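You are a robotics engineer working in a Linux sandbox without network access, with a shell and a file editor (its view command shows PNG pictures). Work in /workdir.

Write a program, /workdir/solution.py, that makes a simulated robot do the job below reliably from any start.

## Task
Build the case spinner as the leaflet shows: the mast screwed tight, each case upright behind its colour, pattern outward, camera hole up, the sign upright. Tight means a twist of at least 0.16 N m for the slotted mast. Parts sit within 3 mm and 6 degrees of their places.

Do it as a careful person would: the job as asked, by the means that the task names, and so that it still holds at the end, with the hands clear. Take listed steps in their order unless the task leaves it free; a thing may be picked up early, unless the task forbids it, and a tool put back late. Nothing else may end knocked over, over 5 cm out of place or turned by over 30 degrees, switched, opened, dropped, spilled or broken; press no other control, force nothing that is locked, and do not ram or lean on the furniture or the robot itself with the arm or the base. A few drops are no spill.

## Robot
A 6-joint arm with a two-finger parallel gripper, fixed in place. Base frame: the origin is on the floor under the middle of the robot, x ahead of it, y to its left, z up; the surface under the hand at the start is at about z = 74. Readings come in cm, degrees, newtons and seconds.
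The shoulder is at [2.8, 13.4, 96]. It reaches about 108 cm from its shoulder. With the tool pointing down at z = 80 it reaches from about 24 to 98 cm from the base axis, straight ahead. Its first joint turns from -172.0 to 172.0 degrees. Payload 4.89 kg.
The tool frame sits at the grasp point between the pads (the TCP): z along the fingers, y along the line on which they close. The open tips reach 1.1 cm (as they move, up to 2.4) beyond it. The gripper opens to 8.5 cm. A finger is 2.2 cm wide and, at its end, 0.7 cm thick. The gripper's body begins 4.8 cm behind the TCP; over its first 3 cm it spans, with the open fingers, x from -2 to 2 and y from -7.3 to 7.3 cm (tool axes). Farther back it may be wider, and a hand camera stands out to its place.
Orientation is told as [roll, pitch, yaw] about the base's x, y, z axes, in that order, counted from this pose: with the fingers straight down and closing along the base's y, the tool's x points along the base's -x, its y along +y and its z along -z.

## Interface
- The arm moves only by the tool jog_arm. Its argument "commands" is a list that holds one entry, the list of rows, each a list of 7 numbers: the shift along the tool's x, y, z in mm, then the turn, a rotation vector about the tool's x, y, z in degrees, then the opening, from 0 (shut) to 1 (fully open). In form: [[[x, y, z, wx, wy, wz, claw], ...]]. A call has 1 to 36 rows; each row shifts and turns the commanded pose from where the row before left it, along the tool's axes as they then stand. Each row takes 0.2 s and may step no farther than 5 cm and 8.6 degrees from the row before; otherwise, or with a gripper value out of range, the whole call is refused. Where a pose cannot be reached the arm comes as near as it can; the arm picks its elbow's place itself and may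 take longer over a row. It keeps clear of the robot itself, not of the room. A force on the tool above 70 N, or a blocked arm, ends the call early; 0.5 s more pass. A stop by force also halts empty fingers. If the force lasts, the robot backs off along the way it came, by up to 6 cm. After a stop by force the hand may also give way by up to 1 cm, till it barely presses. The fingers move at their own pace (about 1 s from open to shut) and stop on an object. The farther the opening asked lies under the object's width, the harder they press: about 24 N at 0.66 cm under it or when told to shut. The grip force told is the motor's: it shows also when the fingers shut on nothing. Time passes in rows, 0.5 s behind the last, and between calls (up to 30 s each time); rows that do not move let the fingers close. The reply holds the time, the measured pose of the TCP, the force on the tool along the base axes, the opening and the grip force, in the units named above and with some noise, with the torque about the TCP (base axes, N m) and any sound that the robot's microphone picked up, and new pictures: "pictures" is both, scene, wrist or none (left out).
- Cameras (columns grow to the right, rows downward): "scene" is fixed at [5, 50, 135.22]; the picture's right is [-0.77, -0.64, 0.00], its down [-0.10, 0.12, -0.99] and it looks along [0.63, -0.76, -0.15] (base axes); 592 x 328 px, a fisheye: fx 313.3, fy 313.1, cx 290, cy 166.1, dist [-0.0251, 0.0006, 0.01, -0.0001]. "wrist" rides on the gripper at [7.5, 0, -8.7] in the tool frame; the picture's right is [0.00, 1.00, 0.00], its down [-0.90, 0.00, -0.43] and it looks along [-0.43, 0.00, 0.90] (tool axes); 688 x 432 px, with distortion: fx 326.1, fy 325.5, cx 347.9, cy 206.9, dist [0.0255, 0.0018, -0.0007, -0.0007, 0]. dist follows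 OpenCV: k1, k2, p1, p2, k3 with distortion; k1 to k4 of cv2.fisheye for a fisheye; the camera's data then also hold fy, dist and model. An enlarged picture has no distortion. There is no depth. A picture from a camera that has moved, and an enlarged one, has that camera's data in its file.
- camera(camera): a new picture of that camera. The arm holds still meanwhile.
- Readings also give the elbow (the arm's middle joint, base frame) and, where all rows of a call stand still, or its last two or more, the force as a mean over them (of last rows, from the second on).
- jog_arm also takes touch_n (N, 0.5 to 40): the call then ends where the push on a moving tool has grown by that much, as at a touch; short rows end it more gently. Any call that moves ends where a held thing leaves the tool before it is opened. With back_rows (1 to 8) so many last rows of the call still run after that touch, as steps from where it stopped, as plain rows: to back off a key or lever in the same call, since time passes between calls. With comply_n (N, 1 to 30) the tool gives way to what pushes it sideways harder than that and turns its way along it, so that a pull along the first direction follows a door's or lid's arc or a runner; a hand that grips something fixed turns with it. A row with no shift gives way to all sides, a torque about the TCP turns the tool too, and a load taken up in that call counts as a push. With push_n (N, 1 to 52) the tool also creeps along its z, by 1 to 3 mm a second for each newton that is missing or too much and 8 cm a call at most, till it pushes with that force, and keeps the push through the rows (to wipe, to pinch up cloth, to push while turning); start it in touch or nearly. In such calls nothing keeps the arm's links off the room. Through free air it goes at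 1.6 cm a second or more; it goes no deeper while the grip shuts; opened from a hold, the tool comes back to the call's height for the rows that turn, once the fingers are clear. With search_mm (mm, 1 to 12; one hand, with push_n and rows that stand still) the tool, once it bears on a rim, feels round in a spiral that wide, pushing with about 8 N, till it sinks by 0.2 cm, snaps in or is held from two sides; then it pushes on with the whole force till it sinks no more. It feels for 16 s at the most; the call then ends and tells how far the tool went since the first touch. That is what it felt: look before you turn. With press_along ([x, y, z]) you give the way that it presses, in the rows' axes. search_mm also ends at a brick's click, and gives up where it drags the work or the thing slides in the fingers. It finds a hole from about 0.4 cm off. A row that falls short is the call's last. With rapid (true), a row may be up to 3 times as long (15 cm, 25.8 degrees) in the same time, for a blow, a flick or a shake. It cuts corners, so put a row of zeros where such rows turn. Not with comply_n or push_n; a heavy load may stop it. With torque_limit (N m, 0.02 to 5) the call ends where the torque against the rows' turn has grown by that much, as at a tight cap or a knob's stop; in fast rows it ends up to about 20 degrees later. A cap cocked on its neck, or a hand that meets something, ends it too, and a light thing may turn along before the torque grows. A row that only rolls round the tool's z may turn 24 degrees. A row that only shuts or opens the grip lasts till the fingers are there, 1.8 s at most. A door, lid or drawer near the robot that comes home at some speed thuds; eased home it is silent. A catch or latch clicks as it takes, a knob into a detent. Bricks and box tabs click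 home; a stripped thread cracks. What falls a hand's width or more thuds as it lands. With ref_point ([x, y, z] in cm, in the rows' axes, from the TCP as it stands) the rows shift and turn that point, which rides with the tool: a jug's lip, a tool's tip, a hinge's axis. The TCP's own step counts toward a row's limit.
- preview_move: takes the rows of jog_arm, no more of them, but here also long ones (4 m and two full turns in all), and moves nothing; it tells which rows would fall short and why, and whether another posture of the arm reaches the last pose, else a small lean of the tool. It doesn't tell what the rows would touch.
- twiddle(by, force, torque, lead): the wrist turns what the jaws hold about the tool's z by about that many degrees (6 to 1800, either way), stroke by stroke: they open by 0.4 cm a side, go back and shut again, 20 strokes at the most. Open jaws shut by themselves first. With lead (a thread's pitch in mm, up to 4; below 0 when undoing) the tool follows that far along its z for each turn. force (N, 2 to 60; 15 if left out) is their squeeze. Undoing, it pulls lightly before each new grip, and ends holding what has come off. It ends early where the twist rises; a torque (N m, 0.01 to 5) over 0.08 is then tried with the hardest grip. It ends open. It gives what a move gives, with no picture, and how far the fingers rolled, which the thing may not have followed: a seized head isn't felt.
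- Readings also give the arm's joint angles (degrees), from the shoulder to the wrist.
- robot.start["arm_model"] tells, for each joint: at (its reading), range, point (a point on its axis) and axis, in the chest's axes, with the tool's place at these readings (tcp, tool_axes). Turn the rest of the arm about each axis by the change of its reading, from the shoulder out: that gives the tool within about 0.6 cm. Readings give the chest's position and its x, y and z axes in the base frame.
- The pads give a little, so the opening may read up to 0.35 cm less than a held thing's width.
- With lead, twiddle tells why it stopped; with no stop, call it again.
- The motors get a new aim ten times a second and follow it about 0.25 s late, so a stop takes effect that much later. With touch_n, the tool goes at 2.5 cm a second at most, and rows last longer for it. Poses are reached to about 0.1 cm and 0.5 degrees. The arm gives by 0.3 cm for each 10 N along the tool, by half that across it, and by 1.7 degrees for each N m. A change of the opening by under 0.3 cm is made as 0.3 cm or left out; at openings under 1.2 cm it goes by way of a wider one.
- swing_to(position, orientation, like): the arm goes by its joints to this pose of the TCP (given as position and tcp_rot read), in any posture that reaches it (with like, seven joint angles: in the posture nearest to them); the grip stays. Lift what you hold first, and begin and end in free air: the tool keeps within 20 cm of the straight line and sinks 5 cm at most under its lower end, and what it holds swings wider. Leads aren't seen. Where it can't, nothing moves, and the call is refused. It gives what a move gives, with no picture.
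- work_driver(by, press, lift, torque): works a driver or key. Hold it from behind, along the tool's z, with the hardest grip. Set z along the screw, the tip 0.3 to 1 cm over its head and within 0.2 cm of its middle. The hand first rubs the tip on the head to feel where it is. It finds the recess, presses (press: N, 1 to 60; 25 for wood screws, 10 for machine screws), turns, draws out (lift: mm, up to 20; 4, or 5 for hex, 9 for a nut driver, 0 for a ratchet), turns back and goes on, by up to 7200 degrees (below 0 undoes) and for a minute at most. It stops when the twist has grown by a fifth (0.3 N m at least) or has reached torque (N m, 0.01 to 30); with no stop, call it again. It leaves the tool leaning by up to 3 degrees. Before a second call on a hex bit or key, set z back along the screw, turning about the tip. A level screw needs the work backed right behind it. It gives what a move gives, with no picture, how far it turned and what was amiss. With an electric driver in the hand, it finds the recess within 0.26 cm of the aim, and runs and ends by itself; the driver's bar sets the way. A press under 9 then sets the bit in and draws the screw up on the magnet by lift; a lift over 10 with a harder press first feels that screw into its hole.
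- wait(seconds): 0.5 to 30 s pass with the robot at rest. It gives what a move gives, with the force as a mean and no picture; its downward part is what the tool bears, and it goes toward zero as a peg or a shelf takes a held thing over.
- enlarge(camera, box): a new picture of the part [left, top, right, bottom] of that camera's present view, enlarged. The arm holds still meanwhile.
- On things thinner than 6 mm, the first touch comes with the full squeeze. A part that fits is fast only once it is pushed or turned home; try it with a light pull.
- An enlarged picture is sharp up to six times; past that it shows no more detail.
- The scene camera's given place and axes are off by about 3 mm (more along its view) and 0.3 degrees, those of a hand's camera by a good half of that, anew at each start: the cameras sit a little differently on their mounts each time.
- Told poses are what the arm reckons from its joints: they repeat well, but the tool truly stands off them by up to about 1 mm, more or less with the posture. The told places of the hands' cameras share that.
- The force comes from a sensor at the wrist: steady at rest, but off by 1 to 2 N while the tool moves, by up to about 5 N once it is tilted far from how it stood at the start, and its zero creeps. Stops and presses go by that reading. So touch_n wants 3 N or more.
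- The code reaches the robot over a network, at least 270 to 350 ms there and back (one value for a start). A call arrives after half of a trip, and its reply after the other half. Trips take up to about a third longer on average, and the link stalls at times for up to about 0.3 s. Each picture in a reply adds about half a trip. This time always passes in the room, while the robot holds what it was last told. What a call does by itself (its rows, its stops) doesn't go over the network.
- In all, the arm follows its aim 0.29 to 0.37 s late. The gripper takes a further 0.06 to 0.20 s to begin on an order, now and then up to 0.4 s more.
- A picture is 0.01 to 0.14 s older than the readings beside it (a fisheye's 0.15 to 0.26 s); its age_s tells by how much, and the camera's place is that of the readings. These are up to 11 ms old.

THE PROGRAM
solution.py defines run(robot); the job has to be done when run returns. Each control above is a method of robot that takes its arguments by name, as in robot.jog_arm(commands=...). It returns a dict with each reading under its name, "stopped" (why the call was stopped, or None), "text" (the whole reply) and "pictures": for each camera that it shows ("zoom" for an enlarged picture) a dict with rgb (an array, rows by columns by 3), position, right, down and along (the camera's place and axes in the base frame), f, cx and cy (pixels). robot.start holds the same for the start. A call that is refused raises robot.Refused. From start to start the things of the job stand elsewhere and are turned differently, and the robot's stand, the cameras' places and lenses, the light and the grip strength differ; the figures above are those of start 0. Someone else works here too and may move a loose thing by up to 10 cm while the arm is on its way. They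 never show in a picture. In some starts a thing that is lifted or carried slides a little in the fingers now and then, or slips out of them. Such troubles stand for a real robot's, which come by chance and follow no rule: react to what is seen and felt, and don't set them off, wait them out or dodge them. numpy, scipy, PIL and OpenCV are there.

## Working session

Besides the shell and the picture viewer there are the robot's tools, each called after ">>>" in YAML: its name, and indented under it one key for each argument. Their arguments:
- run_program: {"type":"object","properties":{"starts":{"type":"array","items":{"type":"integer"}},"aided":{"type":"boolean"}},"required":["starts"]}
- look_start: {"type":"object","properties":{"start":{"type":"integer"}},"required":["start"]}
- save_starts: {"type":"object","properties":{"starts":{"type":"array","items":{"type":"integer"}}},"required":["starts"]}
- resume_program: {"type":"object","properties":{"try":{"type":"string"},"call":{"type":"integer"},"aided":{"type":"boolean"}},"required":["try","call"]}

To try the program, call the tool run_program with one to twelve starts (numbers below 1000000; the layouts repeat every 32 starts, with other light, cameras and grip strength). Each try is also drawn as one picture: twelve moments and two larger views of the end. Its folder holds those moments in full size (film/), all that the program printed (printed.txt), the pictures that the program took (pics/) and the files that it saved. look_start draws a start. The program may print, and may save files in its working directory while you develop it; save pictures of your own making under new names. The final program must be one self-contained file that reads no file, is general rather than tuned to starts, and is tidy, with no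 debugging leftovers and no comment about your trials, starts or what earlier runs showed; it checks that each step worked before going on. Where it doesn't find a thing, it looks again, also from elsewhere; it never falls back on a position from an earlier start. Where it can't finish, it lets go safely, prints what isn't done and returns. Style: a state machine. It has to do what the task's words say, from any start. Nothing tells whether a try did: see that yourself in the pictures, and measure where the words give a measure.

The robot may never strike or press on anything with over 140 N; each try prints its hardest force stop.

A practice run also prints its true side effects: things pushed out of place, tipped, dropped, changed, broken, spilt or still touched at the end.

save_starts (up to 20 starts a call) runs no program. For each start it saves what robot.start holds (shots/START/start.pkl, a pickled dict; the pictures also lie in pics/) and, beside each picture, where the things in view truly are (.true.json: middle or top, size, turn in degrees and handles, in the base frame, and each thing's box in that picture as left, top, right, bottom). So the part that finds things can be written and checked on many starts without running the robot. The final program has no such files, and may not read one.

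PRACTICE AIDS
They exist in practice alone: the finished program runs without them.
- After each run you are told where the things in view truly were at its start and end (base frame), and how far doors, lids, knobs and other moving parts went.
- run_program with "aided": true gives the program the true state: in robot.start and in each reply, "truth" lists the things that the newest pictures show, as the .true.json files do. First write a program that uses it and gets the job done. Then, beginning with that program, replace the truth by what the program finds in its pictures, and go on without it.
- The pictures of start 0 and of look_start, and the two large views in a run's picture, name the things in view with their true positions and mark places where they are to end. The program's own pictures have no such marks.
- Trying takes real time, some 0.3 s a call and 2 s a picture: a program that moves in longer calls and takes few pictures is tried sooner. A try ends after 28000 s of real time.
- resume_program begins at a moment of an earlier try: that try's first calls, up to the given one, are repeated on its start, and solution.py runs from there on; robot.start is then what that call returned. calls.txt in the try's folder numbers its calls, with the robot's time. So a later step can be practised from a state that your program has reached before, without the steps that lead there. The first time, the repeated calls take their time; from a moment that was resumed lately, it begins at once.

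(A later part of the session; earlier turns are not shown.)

```bash
cd /workdir && ls && wc -l src/*.py && cat src/70_job.py
```

```text
build.py
dev
devbuild.sh
pics
runs
shots
solution.py
src
start0
tmp
   143 src/10_geometry.py
   178 src/20_parts.py
   194 src/30_hand.py
   381 src/40_sight.py
   194 src/50_world.py
   356 src/60_plan.py
   554 src/70_job.py
  2000 total


# --------------------------------------------------------------------------
# The job
# --------------------------------------------------------------------------

TWIST = 0.25            # N m, with a margin over the 0.16 that count as tight
MOST_SETBACKS, MOST_PLANS = 14, 70
# Views of the table as (point seen, from the mat's middle; yaw; tilt; distance):
SURVEY_VIEWS = (((-6, 28), 0, 30, 42), ((-4, 26), -90, 10, 42), ((-2, -4), -90, 10, 42), ((-6, -8), 0, 30, 42),
                ((-6, -34), 0, 30, 42), ((-4, -20), 90, 10, 42), ((0, -40), 90, 20, 42))
FOOT_VIEWS = (((0, 0), 130, 12, 30), ((0, 0), 45, 25, 30), ((0, 0), -45, 25, 40), ((0, 0), -130, 12, 30))
# Where a part is tried next if it does not go in:
CASE_NUDGES = [shift(x, y) for x, y in ((0, 0), (0, 0.15), (0, -0.15), (0.4, 0), (-0.4, 0), (0, 0.3), (0, -0.3))]
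SIGN_NUDGES = [turn(z=angle) for angle in (0, 0, 1.5, -1.5, 3, -3)]
RACK_NUDGES = [shift(y=y) for y in (0, 0.15, -0.15, 0.3, -0.3, 0.45, -0.45)]


class Step:
    """A part's place on the part of an earlier step, and how far above that place it is lined up."""

    def __init__(self, name, kind, base, place, rise, turns=(0,)):
        self.name, self.kind, self.base, self.place, self.rise, self.turns = name, kind, base, place, rise, turns
        self.part = None

    def seats(self):
        return [self.base.part.pose @ self.place @ turn(z=angle) for angle in self.turns]

    def nearest_seat(self, where):
        seats = self.seats()
        if len(seats) > 2:
            return seats[0] @ turn(z=heading((inverse(seats[0]) @ where)[:3, 0]))
        return min(seats, key=lambda seat: gap(seat, where)[1])

    def at_rest(self, where):
        """The pose that the part takes when it is let go in its nearest seat: a case leans on its holder's front."""
        return self.nearest_seat(where) @ (shift(y=0.09) @ turn(x=3) if self.base.kind is HOLDER else np.eye(4))

    def holds(self, thing):
        """Tells whether a part is in its seat, which centres it if it is down; the sign alone can be down and yet off."""
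        seat = self.nearest_seat(thing.pose)
        x, y, z = (inverse(seat) @ thing.pose)[:3, 3]
        return (not thing.is_lost and math.hypot(x, y) < (0.25 if self.kind is SIGN else 0.5) and -0.6 < z < 0.3
                and gap(seat, thing.pose)[1] < 5.8)


def leaflet_stages():
    """The leaflet's pictures in their order; the steps within one may come in any order."""
    def on_post(kind, height):
        return Step(f'the {kind.name} on the post', kind, foot, shift(z=height), STUD_TOP + 1.0 - height, range(0, 360, 30))

    foot = Step('the foot on the mat', FOOT, None, None, 0)
    ring, disc = on_post(RING, FOOT_TOP), on_post(DISC, FOOT_TOP + RING_HEIGHT)
    collar, mast = on_post(COLLAR, FOOT_TOP + RING_HEIGHT + DISC_HEIGHT), on_post(MAST, SHOULDER)
    holders = [Step(f'the holder behind {colour}', HOLDER, disc,
                    turn(z=90 * side) @ shift(PEG_CIRCLE, 0, DISC_PLATE) @ turn(z=90), PEG_HEIGHT + 1.2)
               for side, colour in enumerate(COLOURS)]
    cases = [Step(f'the {colour} case in its holder', CASES[colour], holder, shift(z=HOLDER_FLOOR),
                  HOLDER_FRONT - HOLDER_FLOOR + 1.5) for colour, holder in zip(COLOURS, holders)]
    sign = Step('the sign in the slot', SIGN, mast, shift(z=MAST_HEIGHT - SLOT_DEPTH), SLOT_DEPTH + 1.0, (0, 180))
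    return [[foot], [ring], [disc], [collar], [mast], holders, cases, [sign]]


class State(enum.Enum):
    """Each state's value names the method of Job that does its work and gives the next state."""
    SURVEY = 'survey'
    CHOOSE = 'choose'
    SEARCH = 'search'
    REACH = 'reach'
    TAKE = 'take'
    CARRY = 'carry'
    LOWER = 'lower'
    REGRIP = 'regrip'
    TIGHTEN = 'tighten'
    RELEASE = 'release'
    CHECK = 'check'
    REVIEW = 'review'
    RECOVER = 'recover'
    GIVE_UP = 'give_up'
    END = 'end'


class Job:
    """The state machine."""

    def __init__(self, robot):
        self.robot, self.arm, self.world = robot, Arm(robot), World()
        self.planner = Planner(self.world, self.arm.kinematics)
        self.camera = Camera(robot.start['pictures']['wrist'], self.arm.told)
        self.stages = leaflet_stages()
        self.steps = [step for stage in self.stages for step in stage]
        self.step = None        # the step at hand; none while a part is only moved aside
        self.plan = None
        self.way_out = None     # the free pose from which the hand went in close
        self.is_carrying = False
        self.is_in_doubt = False    # something went wrong since what is built was last looked over
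        self.setbacks = self.plans_made = 0

    def run(self):
        state = State.SURVEY
        while state is not State.END:
            try:
                state = getattr(self, state.value)()
            except Exception as trouble:
                print(f'Trouble in state {state.name}: {trouble}')
                self.setbacks += 1
                if state is State.GIVE_UP:
                    state = State.END
                else:
                    state = State.RECOVER if self.setbacks < MOST_SETBACKS + 3 else State.GIVE_UP

    # Means that the states share

    def due(self):
        """The open steps of the first stage that is not finished."""
        return next(filter(None, ([step for step in stage if step.part is None] for stage in self.stages)), [])

    def go(self, *waypoints, **options):
        why = self.arm.move(*waypoints, **options)
        self.check_grip()
        if why:
            raise Trouble(f'the arm was stopped: {why}')

    def check_grip(self):
        if self.is_carrying:
            thing, grasp = self.plan.thing, self.plan.grasp
            thing.pose = self.arm.tool @ inverse(grasp.tool)
            if self.arm.width < 0.5 * grasp.width or 'left the tool' in self.arm.reading['text']:
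                self.is_carrying, thing.is_lost = False, True
                raise Trouble(f'the {thing.kind.name} slipped out of the fingers')

    def travel(self, goal):
        if self.is_carrying:
            thing, grasp = self.plan.thing, self.plan.grasp
            self.go(*self.planner.route(self.arm.aim, goal, grasp.width, thing, grasp), stride=2.5, swing=6.0)
        else:
            self.go(*self.planner.route(self.arm.aim, goal, max(self.arm.width, self.arm.opening)))

    def look(self):
        view = View(self.robot.camera(camera='wrist')['pictures']['wrist'], self.camera, self.arm.told, self.arm.width)
        self.arm.agree_with(view.tool)
        return view

    def look_closer(self, view, point):
        """An enlarged view of what is round a point in the view that was taken last."""
        middle = np.clip(view.project(point), 45, np.array(view.clear.shape[::-1]) - 45)
        picture = self.robot.enlarge(camera='wrist', box=np.r_[middle - 44, middle + 44].round().astype(int).tolist())
        return View(picture['pictures']['zoom'], self.camera, self.arm.told, self.arm.width)

    def look_from(self, sights):
        """Views for each (point, yaw, tilt, distance) that the arm can look along."""
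        views = []
        for sight in sights:
            tool = self.planner.viewpoint(*sight, self.camera)
            if tool is not None:
                self.travel(tool)
                self.arm.set_opening(FULL_OPENING)
                views.append(self.look())
        if not views:
            raise Trouble('there is no place to look from')
        return views

    def look_round(self, point, yaws, distance=28):
        side = 1 if self.arm.kinematics.attitude(self.arm.aim)[2] > 0 else -1
        return self.look_from([(point, side * yaw, 28, distance) for yaw in yaws])

    def look_over_mat(self, sights):
        middle = self.world.the(MAT).middle
        return self.look_from([(middle + (*spot, 1.6), *angles) for spot, *angles in sights])

    def shut_on_part(self):
        thing, width = self.plan.thing, self.plan.grasp.width
        self.arm.set_opening(0.0)
        if self.arm.width < 0.5 * width or abs(self.arm.width - width) > 0.45:
            raise Trouble(f'the fingers did not shut on the {thing.kind.name}')

    def lift(self, seen_from):
        """Notes how the part was last seen to sit between the fingers, and lifts it."""
        grasp = self.plan.grasp
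        off = inverse(seen_from) @ self.plan.thing.pose @ grasp.tool
        grasp.tool = grasp.tool @ shift(-off[0, 3], 0, -off[2, 3])
        self.is_carrying, self.way_out = True, None
        self.go(shift(z=LIFT) @ self.arm.aim, stride=0.8)

    def let_go(self):
        """Opens the fingers and takes them off the part."""
        away = way_off(self.arm.aim)
        self.is_carrying, self.way_out = False, shift(*RETREAT * away) @ self.arm.aim
        self.arm.set_opening(max(self.arm.opening, self.plan.grasp.opening))
        if self.plan.grasp.clings:
            self.go(shift(*2.2 * unit(away * (1, 1, 0))) @ self.arm.aim, stride=0.5)
        self.go(shift(*3 * away) @ self.arm.aim, stride=1.0)
        self.go(self.way_out, stride=2.0)
        self.way_out = None

    def measure_grip(self, view):
        """Finds the part in the hand; one that is seen to have slid down or swung in the fingers is from now on held as it is.

        A ring is too low to slide far, and the thin sign is seen edge-on, which hides a slide.
        """
        plan, thing = self.plan, self.plan.thing
        held = Thing(thing.kind, view.tool @ inverse(plan.grasp.tool))
        firm = self.world.fit(held, [view], GRIPPED, thing, frame=view.tool, reaches=(0.8, 0.4, 0.2, 0.1)[not thing.kind.rack:])
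        thing.pose = firm.pose
        if thing.kind in (RING, COLLAR) or (thing.kind is SIGN and plan.grasp.can_build):
            return
        slides = itertools.product((0,), (0, -10, 10)) if firm.all_round > 0.7 else itertools.product((0, 0.9), range(-21, 22, 7))
        guesses = [shift(z=-drop) @ view.tool @ turn(y=swing) @ inverse(plan.grasp.tool) for drop, swing in slides]
        fits = [self.world.fit(Thing(thing.kind, guess), [view], SLID, thing, frame=view.tool, reaches=(1.5, 0.8, 0.4, 0.2, 0.1))
                for guess in guesses]
        pads = (0, 0, tip_reach(plan.grasp.width) - 1)
        fits = [fit for fit in fits if carry(fit.pose @ plan.chosen.tool, pads)[2] < carry(view.tool, pads)[2] + 0.4]
        slid = max(fits, key=lambda fit: fit.all_round, default=firm)
        if slid.all_round > max(firm.all_round + 0.1, WELL_SEEN):
            thing.pose, plan.grasp.tool = slid.pose, inverse(slid.pose) @ view.tool
            if self.planner.cost_at(thing, plan.grasp, plan.goal, plan.rise) == math.inf:
                raise Trouble(f'the {thing.kind.name} cannot be put down as it is held')

    def follow_goal(self, view):
        """Brings the place of the step at hand up to date."""
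        base = self.step.base.part
        place = inverse(base.pose) @ self.plan.goal
        if self.step.kind is not DISC and not self.world.follow_spinner([view]):
            raise Trouble('the spinner is not where it was')
        if base.kind is MAST:
            self.world.follow(base, [view], BUILT_IN, reaches=(0.5, 0.25, 0.12))
        self.plan.goal = base.pose @ place

    def above_goal(self, is_measured=True):
        """The part's pose when it is lined up: high enough for a slide that is not seen, and off a holder's tall wall."""
        margin = SAG if self.plan.thing.kind.rack or not is_measured else 0.0
        aside = 0.0 if self.step is None or self.step.base.kind is not HOLDER else 0.3 if is_measured else 1.2
        return shift(z=self.plan.rise + margin) @ self.plan.goal @ shift(y=-aside)

    def line_up(self, nudge):
        """Measures the part in the hand and its place in one picture, and moves it right above that."""
        for _ in range(4):
            view = self.look()
            self.measure_grip(view)
            if self.step:
                self.follow_goal(view)
            now, wanted = self.plan.thing.pose, self.above_goal() @ nudge
            distance, angle = gap(now, wanted)
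            if angle < 0.7:
                wanted[:3, :3] = now[:3, :3]
            self.go(wanted @ inverse(now) @ self.arm.aim, stride=1.0, swing=3.0)
            if distance < 0.2 and angle < 1.5:
                return

    def feel_way_down(self):
        """Lowers the lined-up part to a little under its goal at most; tells whether it came to bear on something."""
        x, y, z = (self.plan.goal - self.above_goal())[:3, 3]
        ways = (0, 0, z + self.plan.rise), (x, y, z + self.plan.rise - 0.8), (x, y, z - 0.7)
        return self.arm.feel(*(shift(*way) @ self.arm.aim for way in ways), force=4 if self.plan.thing.kind.rack else 6, stride=0.2)

    def centre_in_slot(self):
        """Eases the sign in the hand, and brings it along the slot to the middle."""
        goal = self.plan.goal
        along = goal[:3, 0] * (inverse(self.plan.thing.pose) @ goal)[0, 3]
        self.go(shift(z=0.7) @ self.arm.aim, shift(*along + 0.7 * UP) @ self.arm.aim, stride=0.3)
        self.arm.feel(shift(z=-1.2) @ self.arm.aim, force=4, stride=0.2)

    def height(self):
        """How far the part in the hand is above its goal."""
        self.check_grip()
        return self.plan.thing.pose[2, 3] - self.plan.goal[2, 3]

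    def locate(self, step, thing):
        """Finds a part in or near its seat from two sides, and if need be from more, or takes it for lost; gives the views."""
        world, views = self.world, []
        thing.pose, thing.is_lost = step.at_rest(thing.pose), False
        for yaws in ((55, -55), (100, 0, -100)):
            views += self.look_round(carry(thing.pose, (0, 0, 1.5 * thing.kind.half[2])), yaws)
            world.follow_spinner(views)
            seat = step.at_rest(thing.pose)
            fit = world.fit(Thing(thing.kind, seat), views, SEATED, thing, frame=seat, reaches=(0.8, 0.4, 0.2, 0.12))
            if fit.support >= WELL_SEEN and step.holds(fit.thing):
                break
        else:
            guesses = [Thing(thing.kind, shift(z=rise) @ seat) for rise in (0, 1, 2.5, 4.5)]
            fit = max([fit] + [world.fit(guess, views, GUESSED, thing) for guess in guesses], key=lambda fit: fit.support)
        thing.pose, thing.is_lost = fit.pose, fit.support < WELL_SEEN
        return views

    def accept(self, step, thing):
        thing.pose, thing.base, step.part = step.at_rest(thing.pose), step.base.part, thing
        print(f'Done: {step.name}')

    def reopen(self, step):
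        """Makes a step due again, and those that build on it."""
        print(f'No longer in its place: {step.name}')
        for later in self.steps:
            if later.base is step and later.part:
                later.part.is_lost = True
                self.reopen(later)
        step.part.base, step.part = None, None

    # The states

    def survey(self):
        """Finds the mat, learns the camera's errors from the foot and the disc, and finds the parts."""
        world = self.world
        for x, y in ((62, 11), (66, -15), (66, 37), (52, 11), (78, 11)):
            if not world.every(MAT):
                views = self.look_from([(np.array([x, y, TABLE_TOP]), 0, 24, 55)])
                self.camera.learn_tint(views[0])
                world.search(MAT, views, (45, -50), (100, 70), least=0.3)
        wide, near = self.look_over_mat(SURVEY_VIEWS), self.look_over_mat(FOOT_VIEWS)
        self.camera.learn_mount(wide + near)
        world.search_table([FOOT, DISC], wide, least=0.3)
        for thing in map(world.the, (MAT, FOOT, DISC)):
            thing.pose = world.grounded(thing, thing).pose
        adjust([world.the(FOOT), world.the(DISC)], wide + near, world.things, LEVEL, camera=self.camera)
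        world.follow(world.the(MAT), wide, LEVEL)
        world.search_table(world.missing(), wide)
        world.find_peg(wide + near)
        self.steps[0].part = world.the(FOOT)
        return State.SEARCH if world.missing() else State.CHOOSE

    def choose(self):
        """Plans the easiest of the steps that are due, or else a move that makes one of them possible."""
        pairs = [(step, thing) for step in self.due() for thing in self.world.loose(step.kind)]
        for step, thing in pairs:
            if step.holds(thing) and thing.kind is not MAST:
                self.accept(step, thing)
                return State.CHOOSE
        self.plans_made += 1
        if self.due() and (self.setbacks >= MOST_SETBACKS or self.plans_made > MOST_PLANS):
            return State.GIVE_UP
        if (self.due() and not pairs) or any(thing.is_lost for thing in self.world.things):
            return State.SEARCH
        if self.is_in_doubt or not self.due():
            return State.REVIEW
        options = [(plan, step) for step, thing in pairs
                   for plan in itertools.islice(self.planner.plans(thing, step.seats(), step.rise), 1)]
        if options:
            self.plan, self.step = min(options, key=lambda option: option[0].cost)
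            for thing in self.planner.in_the_way(self.plan.thing, self.plan.goal):
                for plan in self.planner.ways_aside(thing, {'upright', thing.rest}):
                    self.plan, self.step = plan, None
                    return State.REACH
            return State.REACH
        for step, thing in pairs:
            self.plan, self.step = self.planner.detour(thing, step.seats(), step.rise), None
            if self.plan:
                return State.REACH
        for _, thing in pairs:
            thing.is_lost = True
        raise Trouble(f'there is no way to put {self.due()[0].name}')

    def search(self):
        """Looks for lost parts in their seats and round where they were, and then all over the table from new sides."""
        world = self.world
        for thing in [thing for thing in world.things if thing.is_lost]:
            spot = np.array([*thing.middle[:2], TABLE_TOP + 2])
            for step in self.due():
                if thing.is_lost and step.kind is thing.kind and math.dist(spot[:2], step.seats()[0][:2, 3]) < 5:
                    self.locate(step, thing)
            if thing.is_lost:
                views = self.look_from([(spot, yaw, tilt, 40) for yaw, tilt in ((-80, 20), (0, 30), (80, 20))])
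                world.search(thing.kind, views, spot[:2] - 18, spot[:2] + 18)
        if world.missing():
            vary = self.planner.random.uniform
            sights = [(spot + vary(-5, 5, 2), yaw + vary(-40, 40), vary(10, 35), vary(34, 46)) for spot, yaw, _, _ in SURVEY_VIEWS]
            world.search_table(world.missing(), self.look_over_mat(sights))
        world.things = [thing for thing in world.things if not thing.is_lost]
        if self.due() and not any(world.loose(step.kind) for step in self.due()):
            raise Trouble(f'the {self.due()[0].kind.name} cannot be found')
        return State.CHOOSE

    def reach(self):
        """Brings the hand over the part, and makes sure that it lies as it was planned."""
        thing, grasp = self.plan.thing, self.plan.grasp
        planned = thing.pose
        hover = thing.as_taken @ grasp.tool @ shift(z=-APPROACH)
        yaw = self.arm.kinematics.attitude(hover)[2]
        views = self.look_from([(thing.middle, yaw - math.copysign(70, yaw), 28, 28)])
        if self.planner.clearances([hover], FULL_OPENING, self.planner.obstacles()).min() < 1.5:
            self.arm.set_opening(grasp.opening)
        self.travel(hover)
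        views.append(self.look())
        fit = self.world.recognise(thing, views)
        if fit.support < WELL_SEEN or self.world.fit(fit.thing, views[-1:], SEATED, thing, reaches=(0.2,)).support < 0.3:
            thing.is_lost = True
            raise Trouble(f'the {thing.kind.name} is not where it was')
        thing.pose = fit.pose
        if np.linalg.norm(carry(planned, thing.kind.corners) - carry(thing.pose, thing.kind.corners), axis=1).max() > 0.7:
            return State.CHOOSE
        return State.TAKE

    def take(self):
        """Puts the fingers round the part, looks whether it is still there, shuts them and lifts it."""
        thing, grasp = self.plan.thing, self.plan.grasp
        tool = thing.as_taken @ grasp.tool
        self.way_out = tool @ shift(z=-APPROACH)
        self.arm.set_opening(grasp.opening)
        self.go(self.way_out, tool @ shift(z=-7), stride=2.0)
        if self.arm.feel(tool, force=6):
            raise Trouble(f'the fingers met something on their way to the {thing.kind.name}')
        view = self.look()
        if not self.world.follow(thing, [view], AT_HAND, reaches=(0.5, 0.25, 0.12)):
            thing.is_lost = True
            raise Trouble(f'the {thing.kind.name} is not between the fingers')
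        if self.step and thing.kind is MAST and gap(thing.pose, self.plan.goal)[0] < 1.0:
            return State.TIGHTEN
        seen_from = view.tool
        if thing.as_taken is not thing.pose:    # a part that leans in its rack would jam there
            thing.pose = thing.levelled(carry(thing.footing, thing.kind.rack.centre)).pose
            self.go(thing.pose @ grasp.tool, stride=0.4)
            seen_from = self.arm.aim
        self.shut_on_part()
        self.lift(seen_from)
        return State.CARRY

    def carry(self):
        self.travel(self.above_goal(is_measured=False) @ self.plan.grasp.tool)
        return State.LOWER

    def lower(self):
        """Lowers the part till it bears on something; where that is not yet its place, it feels round or tries again."""
        plan, kind = self.plan, self.plan.thing.kind
        home, rim = 0.9 if kind.rack or kind is MAST else 0.45, plan.rise - 0.6
        is_flat = Thing(kind, plan.goal).is_on_edge
        nudges = [np.eye(4)] * 4 if not is_flat else RACK_NUDGES if not self.step else SIGN_NUDGES if kind is SIGN else CASE_NUDGES
        for attempt, nudge in enumerate(nudges):
            self.line_up(nudge)
            self.way_out = self.arm.aim
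            is_borne = self.feel_way_down()
            if self.height() > home:
                self.measure_grip(self.look())
            if self.step and kind.rack is not CASE_RACK and home - 0.23 < self.height() < rim:
                self.arm.press_down(12, 3)
                if kind is SIGN and self.height() < home:
                    self.centre_in_slot()
            height = self.height()
            if is_borne and (height < home or (attempt > 1 and not self.step and not is_flat)):
                return State.TIGHTEN if self.step and kind is MAST else State.RELEASE
            self.go(self.way_out, stride=1.0)
            if is_flat and (height > rim or not is_borne or (plan.can_regrip and self.arm.width < plan.grasp.width - 0.15)):
                break
        if plan.can_regrip:
            return State.REGRIP
        raise Trouble(f'the {kind.name} does not go into its place')

    def regrip(self):
        """Stands a flat part that may have slid on the mat, where the opened fingers keep it upright, and takes it anew."""
        plan, thing = self.plan, self.plan.thing
        plan.can_regrip, self.way_out = False, None
        stand = self.planner.way_down(plan, self.planner.open_places(thing, thing.kind.rests['upright']))
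        self.travel(shift(z=stand.rise + SAG) @ stand.goal @ stand.grasp.tool)
        self.way_out = self.arm.aim
        if not self.arm.feel(shift(z=-SAG) @ stand.goal @ stand.grasp.tool, force=4, stride=0.2):
            raise Trouble(f'the {thing.kind.name} does not reach the mat')
        self.is_carrying, thing.pose, plan.grasp = False, stand.goal, copy.copy(plan.chosen)
        for span in (5, 1):
            tool = thing.pose @ plan.grasp.tool
            self.arm.set_opening(plan.grasp.width + 1.2)
            self.go(tool_pose(tool[:3, 3] - 0.4 * UP, self.arm.kinematics.attitude(tool)[2]), stride=0.5, swing=3.0)
            self.arm.set_opening(plan.grasp.width + 0.2)
            if not self.world.follow_along(thing, self.look(), span):
                thing.is_lost = True
                raise Trouble(f'the {thing.kind.name} does not stand between the fingers')
        self.arm.set_opening(plan.grasp.width + 1.2)
        self.go(thing.pose @ plan.grasp.tool, stride=0.5, swing=3.0)
        self.shut_on_part()
        self.lift(self.arm.aim)
        return State.CARRY

    def tighten(self):
        """Turns the mast down its thread until the twist has risen to what is asked."""
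        plan = self.plan
        self.is_carrying, self.way_out, plan.thing.pose = False, shift(z=RETREAT) @ self.arm.aim, plan.goal
        distance, angle = gap(plan.grasp.tool, plan.chosen.tool)
        if distance > 0.4 or angle > 1.5:
            self.arm.set_opening(plan.grasp.opening)
            self.go(shift(z=THREAD_LENGTH) @ plan.goal @ plan.chosen.tool, stride=1.0, swing=3.0)
        for _ in range(4):
            self.arm.call('twiddle', by=1800, force=20, torque=TWIST, lead=THREAD_PITCH)
            self.arm.opening, why = self.arm.width, self.arm.reading['stopped']
            if why:
                break
        if 'rose to the torque' not in str(why):
            self.let_go()
            raise Trouble(f'the mast did not get tight: {why}')
        return State.RELEASE

    def release(self):
        self.plan.thing.pose = self.plan.goal
        self.let_go()
        return State.CHECK if self.step else State.CHOOSE

    def check(self):
        """Looks whether the part sits in its place, and whether the loose things are still in theirs."""
        thing, step, foot = self.plan.thing, self.step, self.world.the(FOOT)
        stand = foot.pose
        views = self.locate(step, thing)
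        if not step.holds(thing):
            raise Trouble(f'{step.name} is not as it should be')
        if thing.kind is MAST:
            top = step.at_rest(thing.pose) @ shift(z=MAST_HEIGHT)
            thing.pose = top @ shift(z=-MAST_HEIGHT) @ turn(z=slot_heading(self.look_closer(views[-1], top[:3, 3]), top))
        self.accept(step, thing)
        if gap(stand, foot.pose)[0] < 0.25:
            self.world.move(foot, stand)    # as it was measured from right above, which is truer
        self.world.check_loose_things(views)
        return State.CHOOSE

    def review(self):
        """Looks whether what was built on the disc and the mast still holds; if not, its step becomes due again."""
        views = self.look_round(self.world.the(FOOT).middle + 6 * UP, (80, 0, -80), 36)
        if not self.world.follow_spinner(views):
            raise Trouble('the spinner cannot be made out')
        for step in self.steps[1:]:
            if step.part and step.base.kind is not FOOT and self.world.is_gone(step.part, views):
                self.locate(step, step.part)
                if not step.holds(step.part):
                    self.reopen(step)
        self.is_in_doubt = False
        if self.due():
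            self.world.check_loose_things(views)
            return State.CHOOSE
        print('The case spinner is built.')
        return State.END

    def recover(self):
        """Backs the hand away; a part that it still holds is set down."""
        if self.steps[0].part is None:
            return State.SURVEY
        way_out, self.way_out, self.is_in_doubt = self.way_out, None, True
        if self.plan:
            self.planner.blame(self.plan)
            if not self.is_carrying and self.arm.opening == 0:
                self.arm.set_opening(self.plan.grasp.opening)
        if way_out is not None:
            self.go(way_out, stride=1.0)
        if self.is_carrying:
            thing = self.plan.thing
            shunned = None if self.step else Thing(thing.kind, self.plan.goal).rest
            self.plan, self.step = self.planner.way_down(self.plan, self.planner.free_places(thing, thing.kind.rests), shunned), None
            return State.CARRY
        return State.CHOOSE

    def give_up(self):
        """Says what is not done, stands what the hand holds on whatever is under it, and lifts the hand clear."""
        print('Not done:', ', '.join(step.name for step in self.steps if step.part is None))
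        if self.is_carrying:
            self.arm.feel(shift(z=TABLE_TOP + 2 - self.arm.aim[2, 3]) @ self.arm.aim, force=4)
        if self.plan:
            self.let_go()
        return State.END


def run(robot):
    Job(robot).run()
```

```bash
cd /workdir && cat src/60_plan.py
```

```text
# --------------------------------------------------------------------------
# Planning
# --------------------------------------------------------------------------

X_AXIS, Y_AXIS = np.eye(3)[:2]
PAD_HALF = 1.1
APPROACH, LIFT, RETREAT = 10.0, 5.0, 6.0
SAG = 2.3       # how far a part may slide down in the fingers unseen
AMPLE = 2.6


class Grasp:
    """A way to hold a part: the tool's pose in the part's frame, and the opening on it and on the way to it."""

    def __init__(self, tip, way, closing, width, room, cost, can_build=True):
        self.tool = pose(np.array([np.cross(closing, way), closing, way]).T, tip - way * tip_reach(width))
        self.width, self.opening, self.cost, self.can_build = width, width + room, cost, can_build
        self.clings = width >= FULL_OPENING     # such a part stays in the open hand unless a rack strips it off


def slanted(lean, down=-UP):
    """The fingers' direction, leant from one that points down at the part toward the part's x axis."""
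    return down * math.cos(math.radians(lean)) + X_AXIS * math.sin(math.radians(lean))


def corner_drop(lean):
    """How far a leaning finger's corner lies under the middle of its tip."""
    return PAD_HALF * abs(math.sin(math.radians(lean)))


def round_grasps(width, height):
    return [Grasp(height * UP, -UP, turn(z=yaw)[:3, 1], width, room, 0.0)
            for yaw in range(0, 360, 15) for room in (2.4, 1.3)]


def lying_grasps(down, width, depths, offsets=(0.5, 2.0), rooms=(2.0, 1.2), frame=np.eye(4), leans=(0, 20, 35, 45, 55)):
    """Grasps along a frame's z axis on a part that lies on a face; they lean along its x axis, so that it can be stood up."""
    grasps = []
    for lean, x, side, depth, room, end in itertools.product(leans, offsets, (-1, 1), depths, rooms, (-1, 1)):
        tip = np.array([-end * x, 0, width / 2]) + down * (depth - corner_drop(lean))
        grasps.append(Grasp(tip, slanted(end * lean, down), side * UP, width, room, 1.0 - depth, can_build=False))
        grasps[-1].tool = frame @ grasps[-1].tool
    return grasps


def mast_grasps():
    """Upright it is taken by the head; lying, by the shaft, where it swings the more the farther that is from its weight."""
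    grasps = round_grasps(3.2, MAST_HEIGHT - 3.3)
    for lean, height, side, room in itertools.product((35, 45, 55, 75, 90, 105, 120), np.arange(3.7, 12), (-1, 1), (2.0, 1.0)):
        tip = np.array([1.05 - corner_drop(90 - lean), 0, height])
        if height > 6.5 or lean > 60:
            grasps.append(Grasp(tip, slanted(lean), side * Y_AXIS, 1.6, room, 0.08 * (height - 9) ** 2, can_build=False))
    return grasps


def holder_grasps():
    grasps = []
    for x, lean, side in itertools.product((0, -2, 2, -2.7, 2.7, -3.3, 3.3), range(-60, 61, 15), (-1, 1)):
        cost = 0.05 * abs(x) + (0.4 if x * side > 0 else 0.0)
        for room in (2.0, 1.2):
            if abs(lean) <= 30:
                tip = np.array([x, 0.795, HOLDER_FRONT + 0.35 + corner_drop(lean)])
                grasps.append(Grasp(tip, slanted(lean), side * Y_AXIS, 0.3, room, cost))
            if abs(x) < 3 or abs(lean) <= 15:
                tip = np.array([x, 0, 0.7 + corner_drop(lean)])
                grasps.append(Grasp(tip, slanted(lean), side * Y_AXIS, 1.89, room, cost + 0.3))
    return grasps + lying_grasps(Y_AXIS, HOLDER_FRONT, (0.45, 0.0)) + lying_grasps(-Y_AXIS, HOLDER_HEIGHT, (0.65, 0.0))


def case_grasps():
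    """A hollow case sits firmly by a top corner, with the camera outside that.

    Lying hollow up it is taken by a side wall; lying pattern up it just fits into the open hand, and more
    loosely so by its rounded shoulders.
    """
    grasps = [Grasp(np.array([3.25 * side, 0, CASE_HEIGHT - 1.1]) + depth * slanted(lean), slanted(lean), -side * Y_AXIS,
                    1.14, room, 1.7 - depth)
              for side in (-1, 1) for lean in range(-40, 41, 10) for depth in (1.7, 1.2) for room in (2.0, 1.3)]
    left, right = (shift(x, 0, CASE_HEIGHT / 2) @ turn(y=90) for x in (-CASE_HALF, CASE_HALF - CASE_WALL))
    grasps += [grasp for wall in (left, right) for grasp in lying_grasps(-Y_AXIS, CASE_WALL, (0.2,), (-0.3,), frame=wall)]
    grasps += lying_grasps(Y_AXIS, 2 * CASE_HALF - 0.1, (-0.33,), (0, 1), (0.8,), left @ shift(z=0.05), (0,))
    return grasps + lying_grasps(Y_AXIS, 2 * CASE_HALF, (0.25,), (-0.8, -2.5), (0.8,), left, (35, 45, 55))


def sign_grasps():
    grasps = [Grasp(np.array([x, 0, SIGN_HEIGHT - 3.4 + corner_drop(lean)]), slanted(lean), side * Y_AXIS, 0.4, room, 0.15 * abs(x))
              for x in (0, -2, 2, -3.5, 3.5) for lean in range(-45, 46, 15) for side in (-1, 1) for room in (2.0, 1.2)]
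    return grasps + [grasp for down in (Y_AXIS, -Y_AXIS) for grasp in lying_grasps(down, SIGN_HEIGHT, (0.11,), (-0.8, 1.5))]


GRASPS = {RING: round_grasps(4.8, 0.2), COLLAR: round_grasps(3.0, 0.2), DISC: round_grasps(3.4, 0.7),
          MAST: mast_grasps(), HOLDER: holder_grasps(), SIGN: sign_grasps(), **{case: case_grasps() for case in CASES.values()}}
CASE_SHELL = Kind('shell', [box((-CASE_HALF, CASE_HALF), (-0.58, -0.38), (0, CASE_HEIGHT)),
                            *(box((-CASE_HALF, CASE_HALF), (-0.58, 0.58), (z, z + CASE_WALL)) for z in (0, CASE_HEIGHT - CASE_WALL)),
                            *(box((x, x + CASE_WALL), (-0.58, 0.58), (0, CASE_HEIGHT)) for x in (-CASE_HALF, CASE_HALF - CASE_WALL))])
LEAFLET = Kind('leaflet', [box((0, 15), (-27, 27), (0, 34))])
SHELF = Kind('shelf', [box((0, 30), (-80, 80), (0, 30))])


def way_off(tools):
    """The way in which the open hand leaves a part: up, or backward if it leans far."""
    return np.where(tools[..., 2:3, 2] > -0.84, -tools[..., :3, 2], UP)


def set_down_rise(thing):
    return 3.5 if thing.kind.rack else 2.0


def spot_of(goal):
    return tuple(goal[:3, 3].round())


class Plan:
    """How a thing is held, where it goes, and from how far above it is lowered there."""

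    def __init__(self, thing, grasp, goal, rise, cost):
        self.thing, self.goal, self.rise, self.cost = thing, goal, rise, cost
        self.chosen, self.grasp = grasp, copy.copy(grasp)   # the second follows how the thing truly sits in the hand
        self.can_regrip = thing.kind.rack is not None and grasp.can_build


class Planner:
    """Finds grasps, places to set things down, places to look from, and ways that touch nothing."""

    def __init__(self, world, kinematics):
        self.world, self.kinematics = world, kinematics
        self.random = np.random.default_rng(1)
        self.failures = collections.Counter()   # of grasps and of spots

    def blame(self, plan):
        """Makes the grasp and the spot of a plan that went wrong dearer."""
        self.failures.update([plan.chosen, spot_of(plan.goal)])

    def obstacles(self, spared=None):
        """The things, and the room behind and above the mat that the leaflet and the shelf may take up."""
        things = [thing for thing in self.world.things if thing is not spared]
        for mat in self.world.every(MAT):
            things += [Thing(LEAFLET, shift(*mat.pose[:3, 3]) @ shift(19.3) @ turn(y=35)), Thing(SHELF, shift(*mat.pose[:3, 3]) @ shift(18, 0, 64))]
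        return things

    def balls(self, tools, width, load=None):
        """The hand, the arm's near end and the points of a load, slid or not, as balls for each pose of the tool."""
        balls = hand_balls(round(width, 1))
        if load is not None:
            balls = np.vstack([balls, np.c_[load, np.zeros(len(load))], np.c_[load, np.zeros(len(load))]])
        centres = balls[:, :3] @ tools[:, :3, :3].transpose(0, 2, 1) + tools[:, None, :3, 3]
        if load is not None:
            centres[:, -len(load):, 2] -= SAG
        arm = self.kinematics.solve(tools)[2]
        return np.concatenate([centres, arm], 1), np.r_[balls[:, 3], np.full(arm.shape[1], ARM_RADIUS)]

    def clearances(self, tools, width, obstacles, load=None):
        """For the table and each obstacle, and for each pose of the tool: the gap, up to an ample one."""
        centres, radii = self.balls(np.array(tools), width, load)
        gaps = np.full((1 + len(obstacles), len(tools)), AMPLE)
        gaps[0] = np.minimum(AMPLE, (centres[..., 2] - radii).min(1) - TABLE_TOP)
        by_axis = np.ascontiguousarray(centres.transpose(2, 0, 1))
        lows, highs = by_axis - radii - AMPLE, by_axis + radii + AMPLE
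        low, high = lows.min((1, 2)), highs.max((1, 2))
        for row, thing in zip(gaps[1:], obstacles):
            middle, extent = thing.middle, np.abs(thing.pose[:3, :3]) @ thing.kind.half
            if (low < middle + extent).all() and (high > middle - extent).all():
                tool, ball = np.nonzero(((lows < (middle + extent)[:, None, None]) & (highs > (middle - extent)[:, None, None])).all(0))
                if len(tool):
                    np.minimum.at(row, tool, thing.distance(centres[tool, ball]) - radii[ball])
        return gaps

    def tightness(self, grasp, where, thing, way_out):
        """A cost for how near the hand comes to things, holding a part at a pose and leaving it open; infinite for a touch."""
        tool, others = where @ grasp.tool, self.obstacles(thing)
        shut = self.clearances([shift(z=rise) @ tool for rise in (0, 2, LIFT)], grasp.width, others).min(1)
        if shut.min() < 0.08:
            return math.inf
        leaving = [shift(*way_out * distance) @ tool for distance in (0, 1.2, 2.5, 4, 6, 8, APPROACH)]
        itself = Thing(CASE_SHELL if thing.kind.rack is CASE_RACK else thing.kind, where)
        opened = self.clearances(leaving, grasp.opening, others + [itself]).min(1)
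        gaps = np.minimum(np.r_[shut, AMPLE], opened)
        return math.inf if gaps.min() < 0.08 else 3 * np.square(np.maximum(0.9 - gaps, 0)).sum()

    def strain(self, tools, offsets):
        """A cost for each pose that grows with lean and near the end of the reach; infinite if it or a pose off it is beyond."""
        reserve, last, _ = self.kinematics.solve(tools)
        for offset in offsets:
            beside = tools.copy()
            beside[:, :3, 3] += offset
            reserve = np.minimum(reserve, self.kinematics.solve(beside)[0])
        lean = np.degrees(np.arccos(np.clip(-tools[:, 2, 2], -1, 1)))
        cost = 0.015 * lean + 0.25 * np.maximum(4 - reserve, 0) + 0.003 * np.abs(last) + 3 * np.square(tools[:, 2, 1])
        return np.where((reserve < 0) | (lean > 63), math.inf, cost)

    def strain_at_goal(self, tools, rise):
        return self.strain(tools, [(rise + SAG) * UP, RETREAT * way_off(tools)])

    def plans(self, thing, goals, rise, is_building=True):
        """The best way to take a thing to each of some poses, coming down from a rise above it; the cheapest first.

        The costs of tightness at both ends are slow to find, so they are added only as a way comes up in the queue.
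        """
        grasps = [grasp for grasp in GRASPS[thing.kind]
                  if (grasp.can_build or not is_building) and not (grasp.clings and thing.is_on_edge)]
        holds, start = np.array([grasp.tool for grasp in grasps]), thing.as_taken
        picks = start @ holds
        costs = self.strain(picks, [LIFT * UP, -APPROACH * picks[:, :3, 2]])
        costs += [grasp.cost + 0.5 * self.failures[grasp] for grasp in grasps]
        costs = costs + np.reshape([self.strain_at_goal(goal @ holds, rise) + self.failures[spot_of(goal)] for goal in goals],
                                   (-1, len(costs)))
        costs[np.ix_([not Thing(thing.kind, goal).is_on_edge for goal in goals], [grasp.clings for grasp in grasps])] = math.inf
        at_pick = functools.cache(lambda h: self.tightness(grasps[h], start, thing, -picks[h, :3, 2]))
        queue = sorted((cost, 0, g, h) for (g, h), cost in np.ndenumerate(costs) if cost < math.inf)
        tried, served = 0, set()
        while queue:
            cost, known, g, h = heapq.heappop(queue)
            if g in served:
                continue
            if known == 2:
                served.add(g)
                yield Plan(thing, grasps[h], goals[g], rise, cost)
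            elif known == 0 or tried < 400:
                cost += self.tightness(grasps[h], goals[g], thing, way_off(goals[g] @ holds[h])) if known else at_pick(h)
                tried += known
                if cost < math.inf:
                    heapq.heappush(queue, (cost, known + 1, g, h))

    def open_places(self, thing, attitude):
        """Poses with an attitude on the most open parts of the mat."""
        mat, chosen = self.world.the(MAT), []
        spots = carry(mat.pose, np.mgrid[-10:8.1:2, -34:34.1:2, 1:2].reshape(3, -1).T * (1, 1, MAT_THICKNESS))
        room = np.min([other.distance(spots + height * UP) for other in self.obstacles(thing) if other is not mat
                       for height in (0.5, 3)], axis=0)
        radius = np.linalg.norm(carry(attitude, thing.kind.corners)[:, :2], axis=1).max()
        costs = 0.3 * np.maximum(13 - room, 0) + 0.01 * np.linalg.norm(spots - thing.middle, axis=1)
        for i in np.argsort(costs + 0.04 * np.maximum(mat.middle[0] - 4 - spots[:, 0], 0)):
            if len(chosen) < 5 and room[i] > radius + 0.9 and all(math.dist(spots[i], spots[j]) > 5 for j in chosen):
                chosen.append(i)
        return [shift(*spots[i]) @ turn(z=yaw) @ attitude for i in chosen for yaw in range(0, 360, 30)]

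    def free_places(self, thing, rests):
        """Poses in which a thing can be left: on the open mat or, for a flat part on edge, in the empty racks."""
        racks = [rack.pose for rack in self.world.every(thing.kind.rack)
                 if all(other.distance(carry(rack.pose, 2 * UP)) > 1.5 for other in self.obstacles(thing) if other.kind in NEEDED)]
        places = []
        for attitude in (thing.kind.rests[rest] for rest in rests):
            if Thing(thing.kind, attitude).is_on_edge:
                places += [rack @ turn(z=yaw) @ attitude for rack in racks for yaw in (0, 180)]
            else:
                places += self.open_places(thing, attitude)
        return places

    def in_the_way(self, part, seat):
        """The other loose things that lie in a part's seat, or just over or under it."""
        column = np.vstack([carry(shift(z=rise) @ seat, part.kind.body) for rise in (-1.5, 0, 3)])
        return [thing for kind in NEEDED if kind is not FOOT for thing in self.world.loose(kind)
                if thing is not part and thing.distance(column).min() < 0.6]

    def ways_aside(self, thing, rests):
        return self.plans(thing, self.free_places(thing, rests), set_down_rise(thing), False)

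    def detour(self, thing, goals, rise):
        """A plan that sets a thing down, upright if it can, where it can be taken on to its goal or to a better rest."""
        onward = [(goals, rise, True)]
        for endings in ('upright', 'end', ('lying', 'back', 'front')):
            places = self.free_places(thing, [rest for rest in thing.kind.rests if rest.endswith(endings)])
            options = ((plan.cost + self.cost_onward(plan, onward), plan) for plan in self.plans(thing, places, set_down_rise(thing), False))
            options = list(itertools.islice((option for option in options if option[0] < math.inf), 8))
            if options:
                return min(options, key=lambda option: option[0])[1]
            onward.append((places, set_down_rise(thing), False))
        return None

    def cost_onward(self, plan, ways):
        """The cost of going on from a plan's goal by the first of some ways that is open; each later one counts as dearer."""
        thing = plan.thing
        before, thing.pose = thing.pose, plan.goal
        cost = next((5 * rank + onward.cost for rank, way in enumerate(ways) for onward in self.plans(thing, *way)), math.inf)
        thing.pose = before
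        return cost

    def cost_at(self, thing, grasp, goal, rise):
        """The cost of putting a thing that is held to a goal."""
        tool = goal @ grasp.tool
        if grasp.clings and not Thing(thing.kind, goal).is_on_edge:
            return math.inf
        return self.strain_at_goal(tool[None], rise)[0] + self.tightness(grasp, goal, thing, way_off(tool))

    def way_down(self, plan, places, shunned=None):
        """A plan that sets the thing that is held down on one of some places, upright if that is not a rest to be shunned."""
        thing, rise = plan.thing, set_down_rise(plan.thing)
        dislikes = [10 if rest == shunned else 5 * (rest != 'upright') for rest in (Thing(thing.kind, goal).rest for goal in places)]
        for grasp in (plan.grasp, plan.chosen):
            costs = np.add([self.cost_at(thing, grasp, goal, rise) for goal in places], dislikes)
            if (costs < math.inf).any():
                other = Plan(thing, plan.chosen, places[costs.argmin()], rise, costs.min())
                other.grasp = copy.copy(grasp)
                return other
        raise Trouble(f'there is no place to set the {thing.kind.name} down')

    def viewpoint(self, target, yaw, tilt, distance, camera):
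        """A pose in reach and in free air from which the camera sees a point about as asked, or None."""
        options = itertools.product((0, -25, 25, -50, 50, -80, 80, 180), (1, 0.6, 1.3, 0.2), (0, 5, -4, 11))
        for swing, share, farther in sorted(options, key=lambda o: abs(o[0]) / 25 + 3 * abs(o[1] - 1) + abs(o[2]) / 6):
            tool = turn(z=yaw + swing) @ turn(y=12 - tilt * share) @ pose(POINTING_DOWN)
            sight = (turn(z=yaw + swing) @ turn(y=-tilt * share))[:3, :3] @ -UP
            tool = shift(*(target - (distance + farther) * sight - carry(tool, camera.mount[:3, 3]))) @ tool
            if self.kinematics.reserve(tool) > 1.5 and self.clearances([tool], FULL_OPENING, self.obstacles()).min() > 2.5:
                return tool
        return None

    def is_open(self, a, b, width, obstacles, load):
        """Tells whether the straight way from a to b is in reach and no tighter than it has to be; least, if it is plumb."""
        tools = np.array([a] + self.kinematics.between(a, b, 2.0, 8.0))
        reserve = self.kinematics.solve(tools)[0]
        if reserve.min() < min(0.0, reserve[0] - 0.1):
            return False
        gaps = self.clearances(tools, width, obstacles, load)
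        if np.abs(a - b)[:2].max() < 1e-3:
            return bool((gaps.min(1) > np.minimum(0.3, gaps[:, 0] - 0.1)).all())
        return bool((gaps[:, 1:].min(1) > np.clip(gaps[:, [0, -1]].min(1) - 0.15, 0.5, 1.5)).all())

    def route(self, start, goal, width, held=None, grasp=None):
        """Waypoints that lead up from a pose, across above the loose things, and down to another pose."""
        obstacles, load = self.obstacles(held), None if held is None else carry(inverse(grasp.tool), held.kind.body)
        is_open = functools.partial(self.is_open, width=width, obstacles=obstacles, load=load)
        depth = max(tool[2, 3] - (centres[0, :, 2] - radii).min()
                    for tool in (start, goal) for centres, radii in [self.balls(tool[None], width, load)])
        is_short = math.dist(start[:2, 3], goal[:2, 3]) < 4 and gap(start, goal)[1] < 15
        lowest = max(start[2, 3], goal[2, 3]) if is_short else TABLE_TOP + (7 if held else 9) + depth
        for rise in range(0, 24, 3):
            first, last = (shift(z=max(0.0, lowest + rise - tool[2, 3])) @ tool for tool in (start, goal))
            if is_open(first, last) and is_open(start, first) and is_open(goal, last):
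                return [first, last, goal]
        way = self.way_round(start, goal, is_open, lambda tool: self.clearances([tool], width, obstacles, load).min() > 1.2)
        waypoints, here = [], 0
        while here < len(way) - 1:
            here = next(there for there in range(len(way) - 1, here, -1) if there == here + 1 or is_open(way[here], way[there]))
            waypoints.append(way[here])
        return waypoints

    def way_round(self, start, goal, is_open, is_roomy):
        """Grows ways from both ends, first straight up and then by steps at random, until two of them can be joined."""
        trees = [[[end]] + [[end, above] for above in (shift(z=rise) @ end for rise in (1.5, 3, 6, 9)) if is_open(end, above)]
                 for end in (start, goal)]
        for attempt in range(2000):
            ways, others = trees[attempt % 2], trees[1 - attempt % 2]
            way = ways[self.random.integers(len(ways))]
            step = self.random.normal((-1, 0, 1, 0, 0, 0), (4, 4, 3, 8, 8, 25)) * self.random.uniform(0.4, 1.6)
            attitude = self.kinematics.attitude(way[-1]) + step[3:]
            tool = tool_pose(way[-1][:3, 3] + step[:3], attitude[2], attitude[:2])
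            if self.kinematics.reserve(tool) > 0.5 and is_roomy(tool) and is_open(way[-1], tool):
                ways.append(way + [tool])
                for other in (min(others, key=lambda other: np.dot(gap(other[-1], tool), (1, 0.15))), others[-1]):
                    if is_open(tool, other[-1]):
                        joined = ways[-1] + other[::-1]
                        return joined[::-1] if attempt % 2 else joined
        raise Trouble('no free way was found')
```

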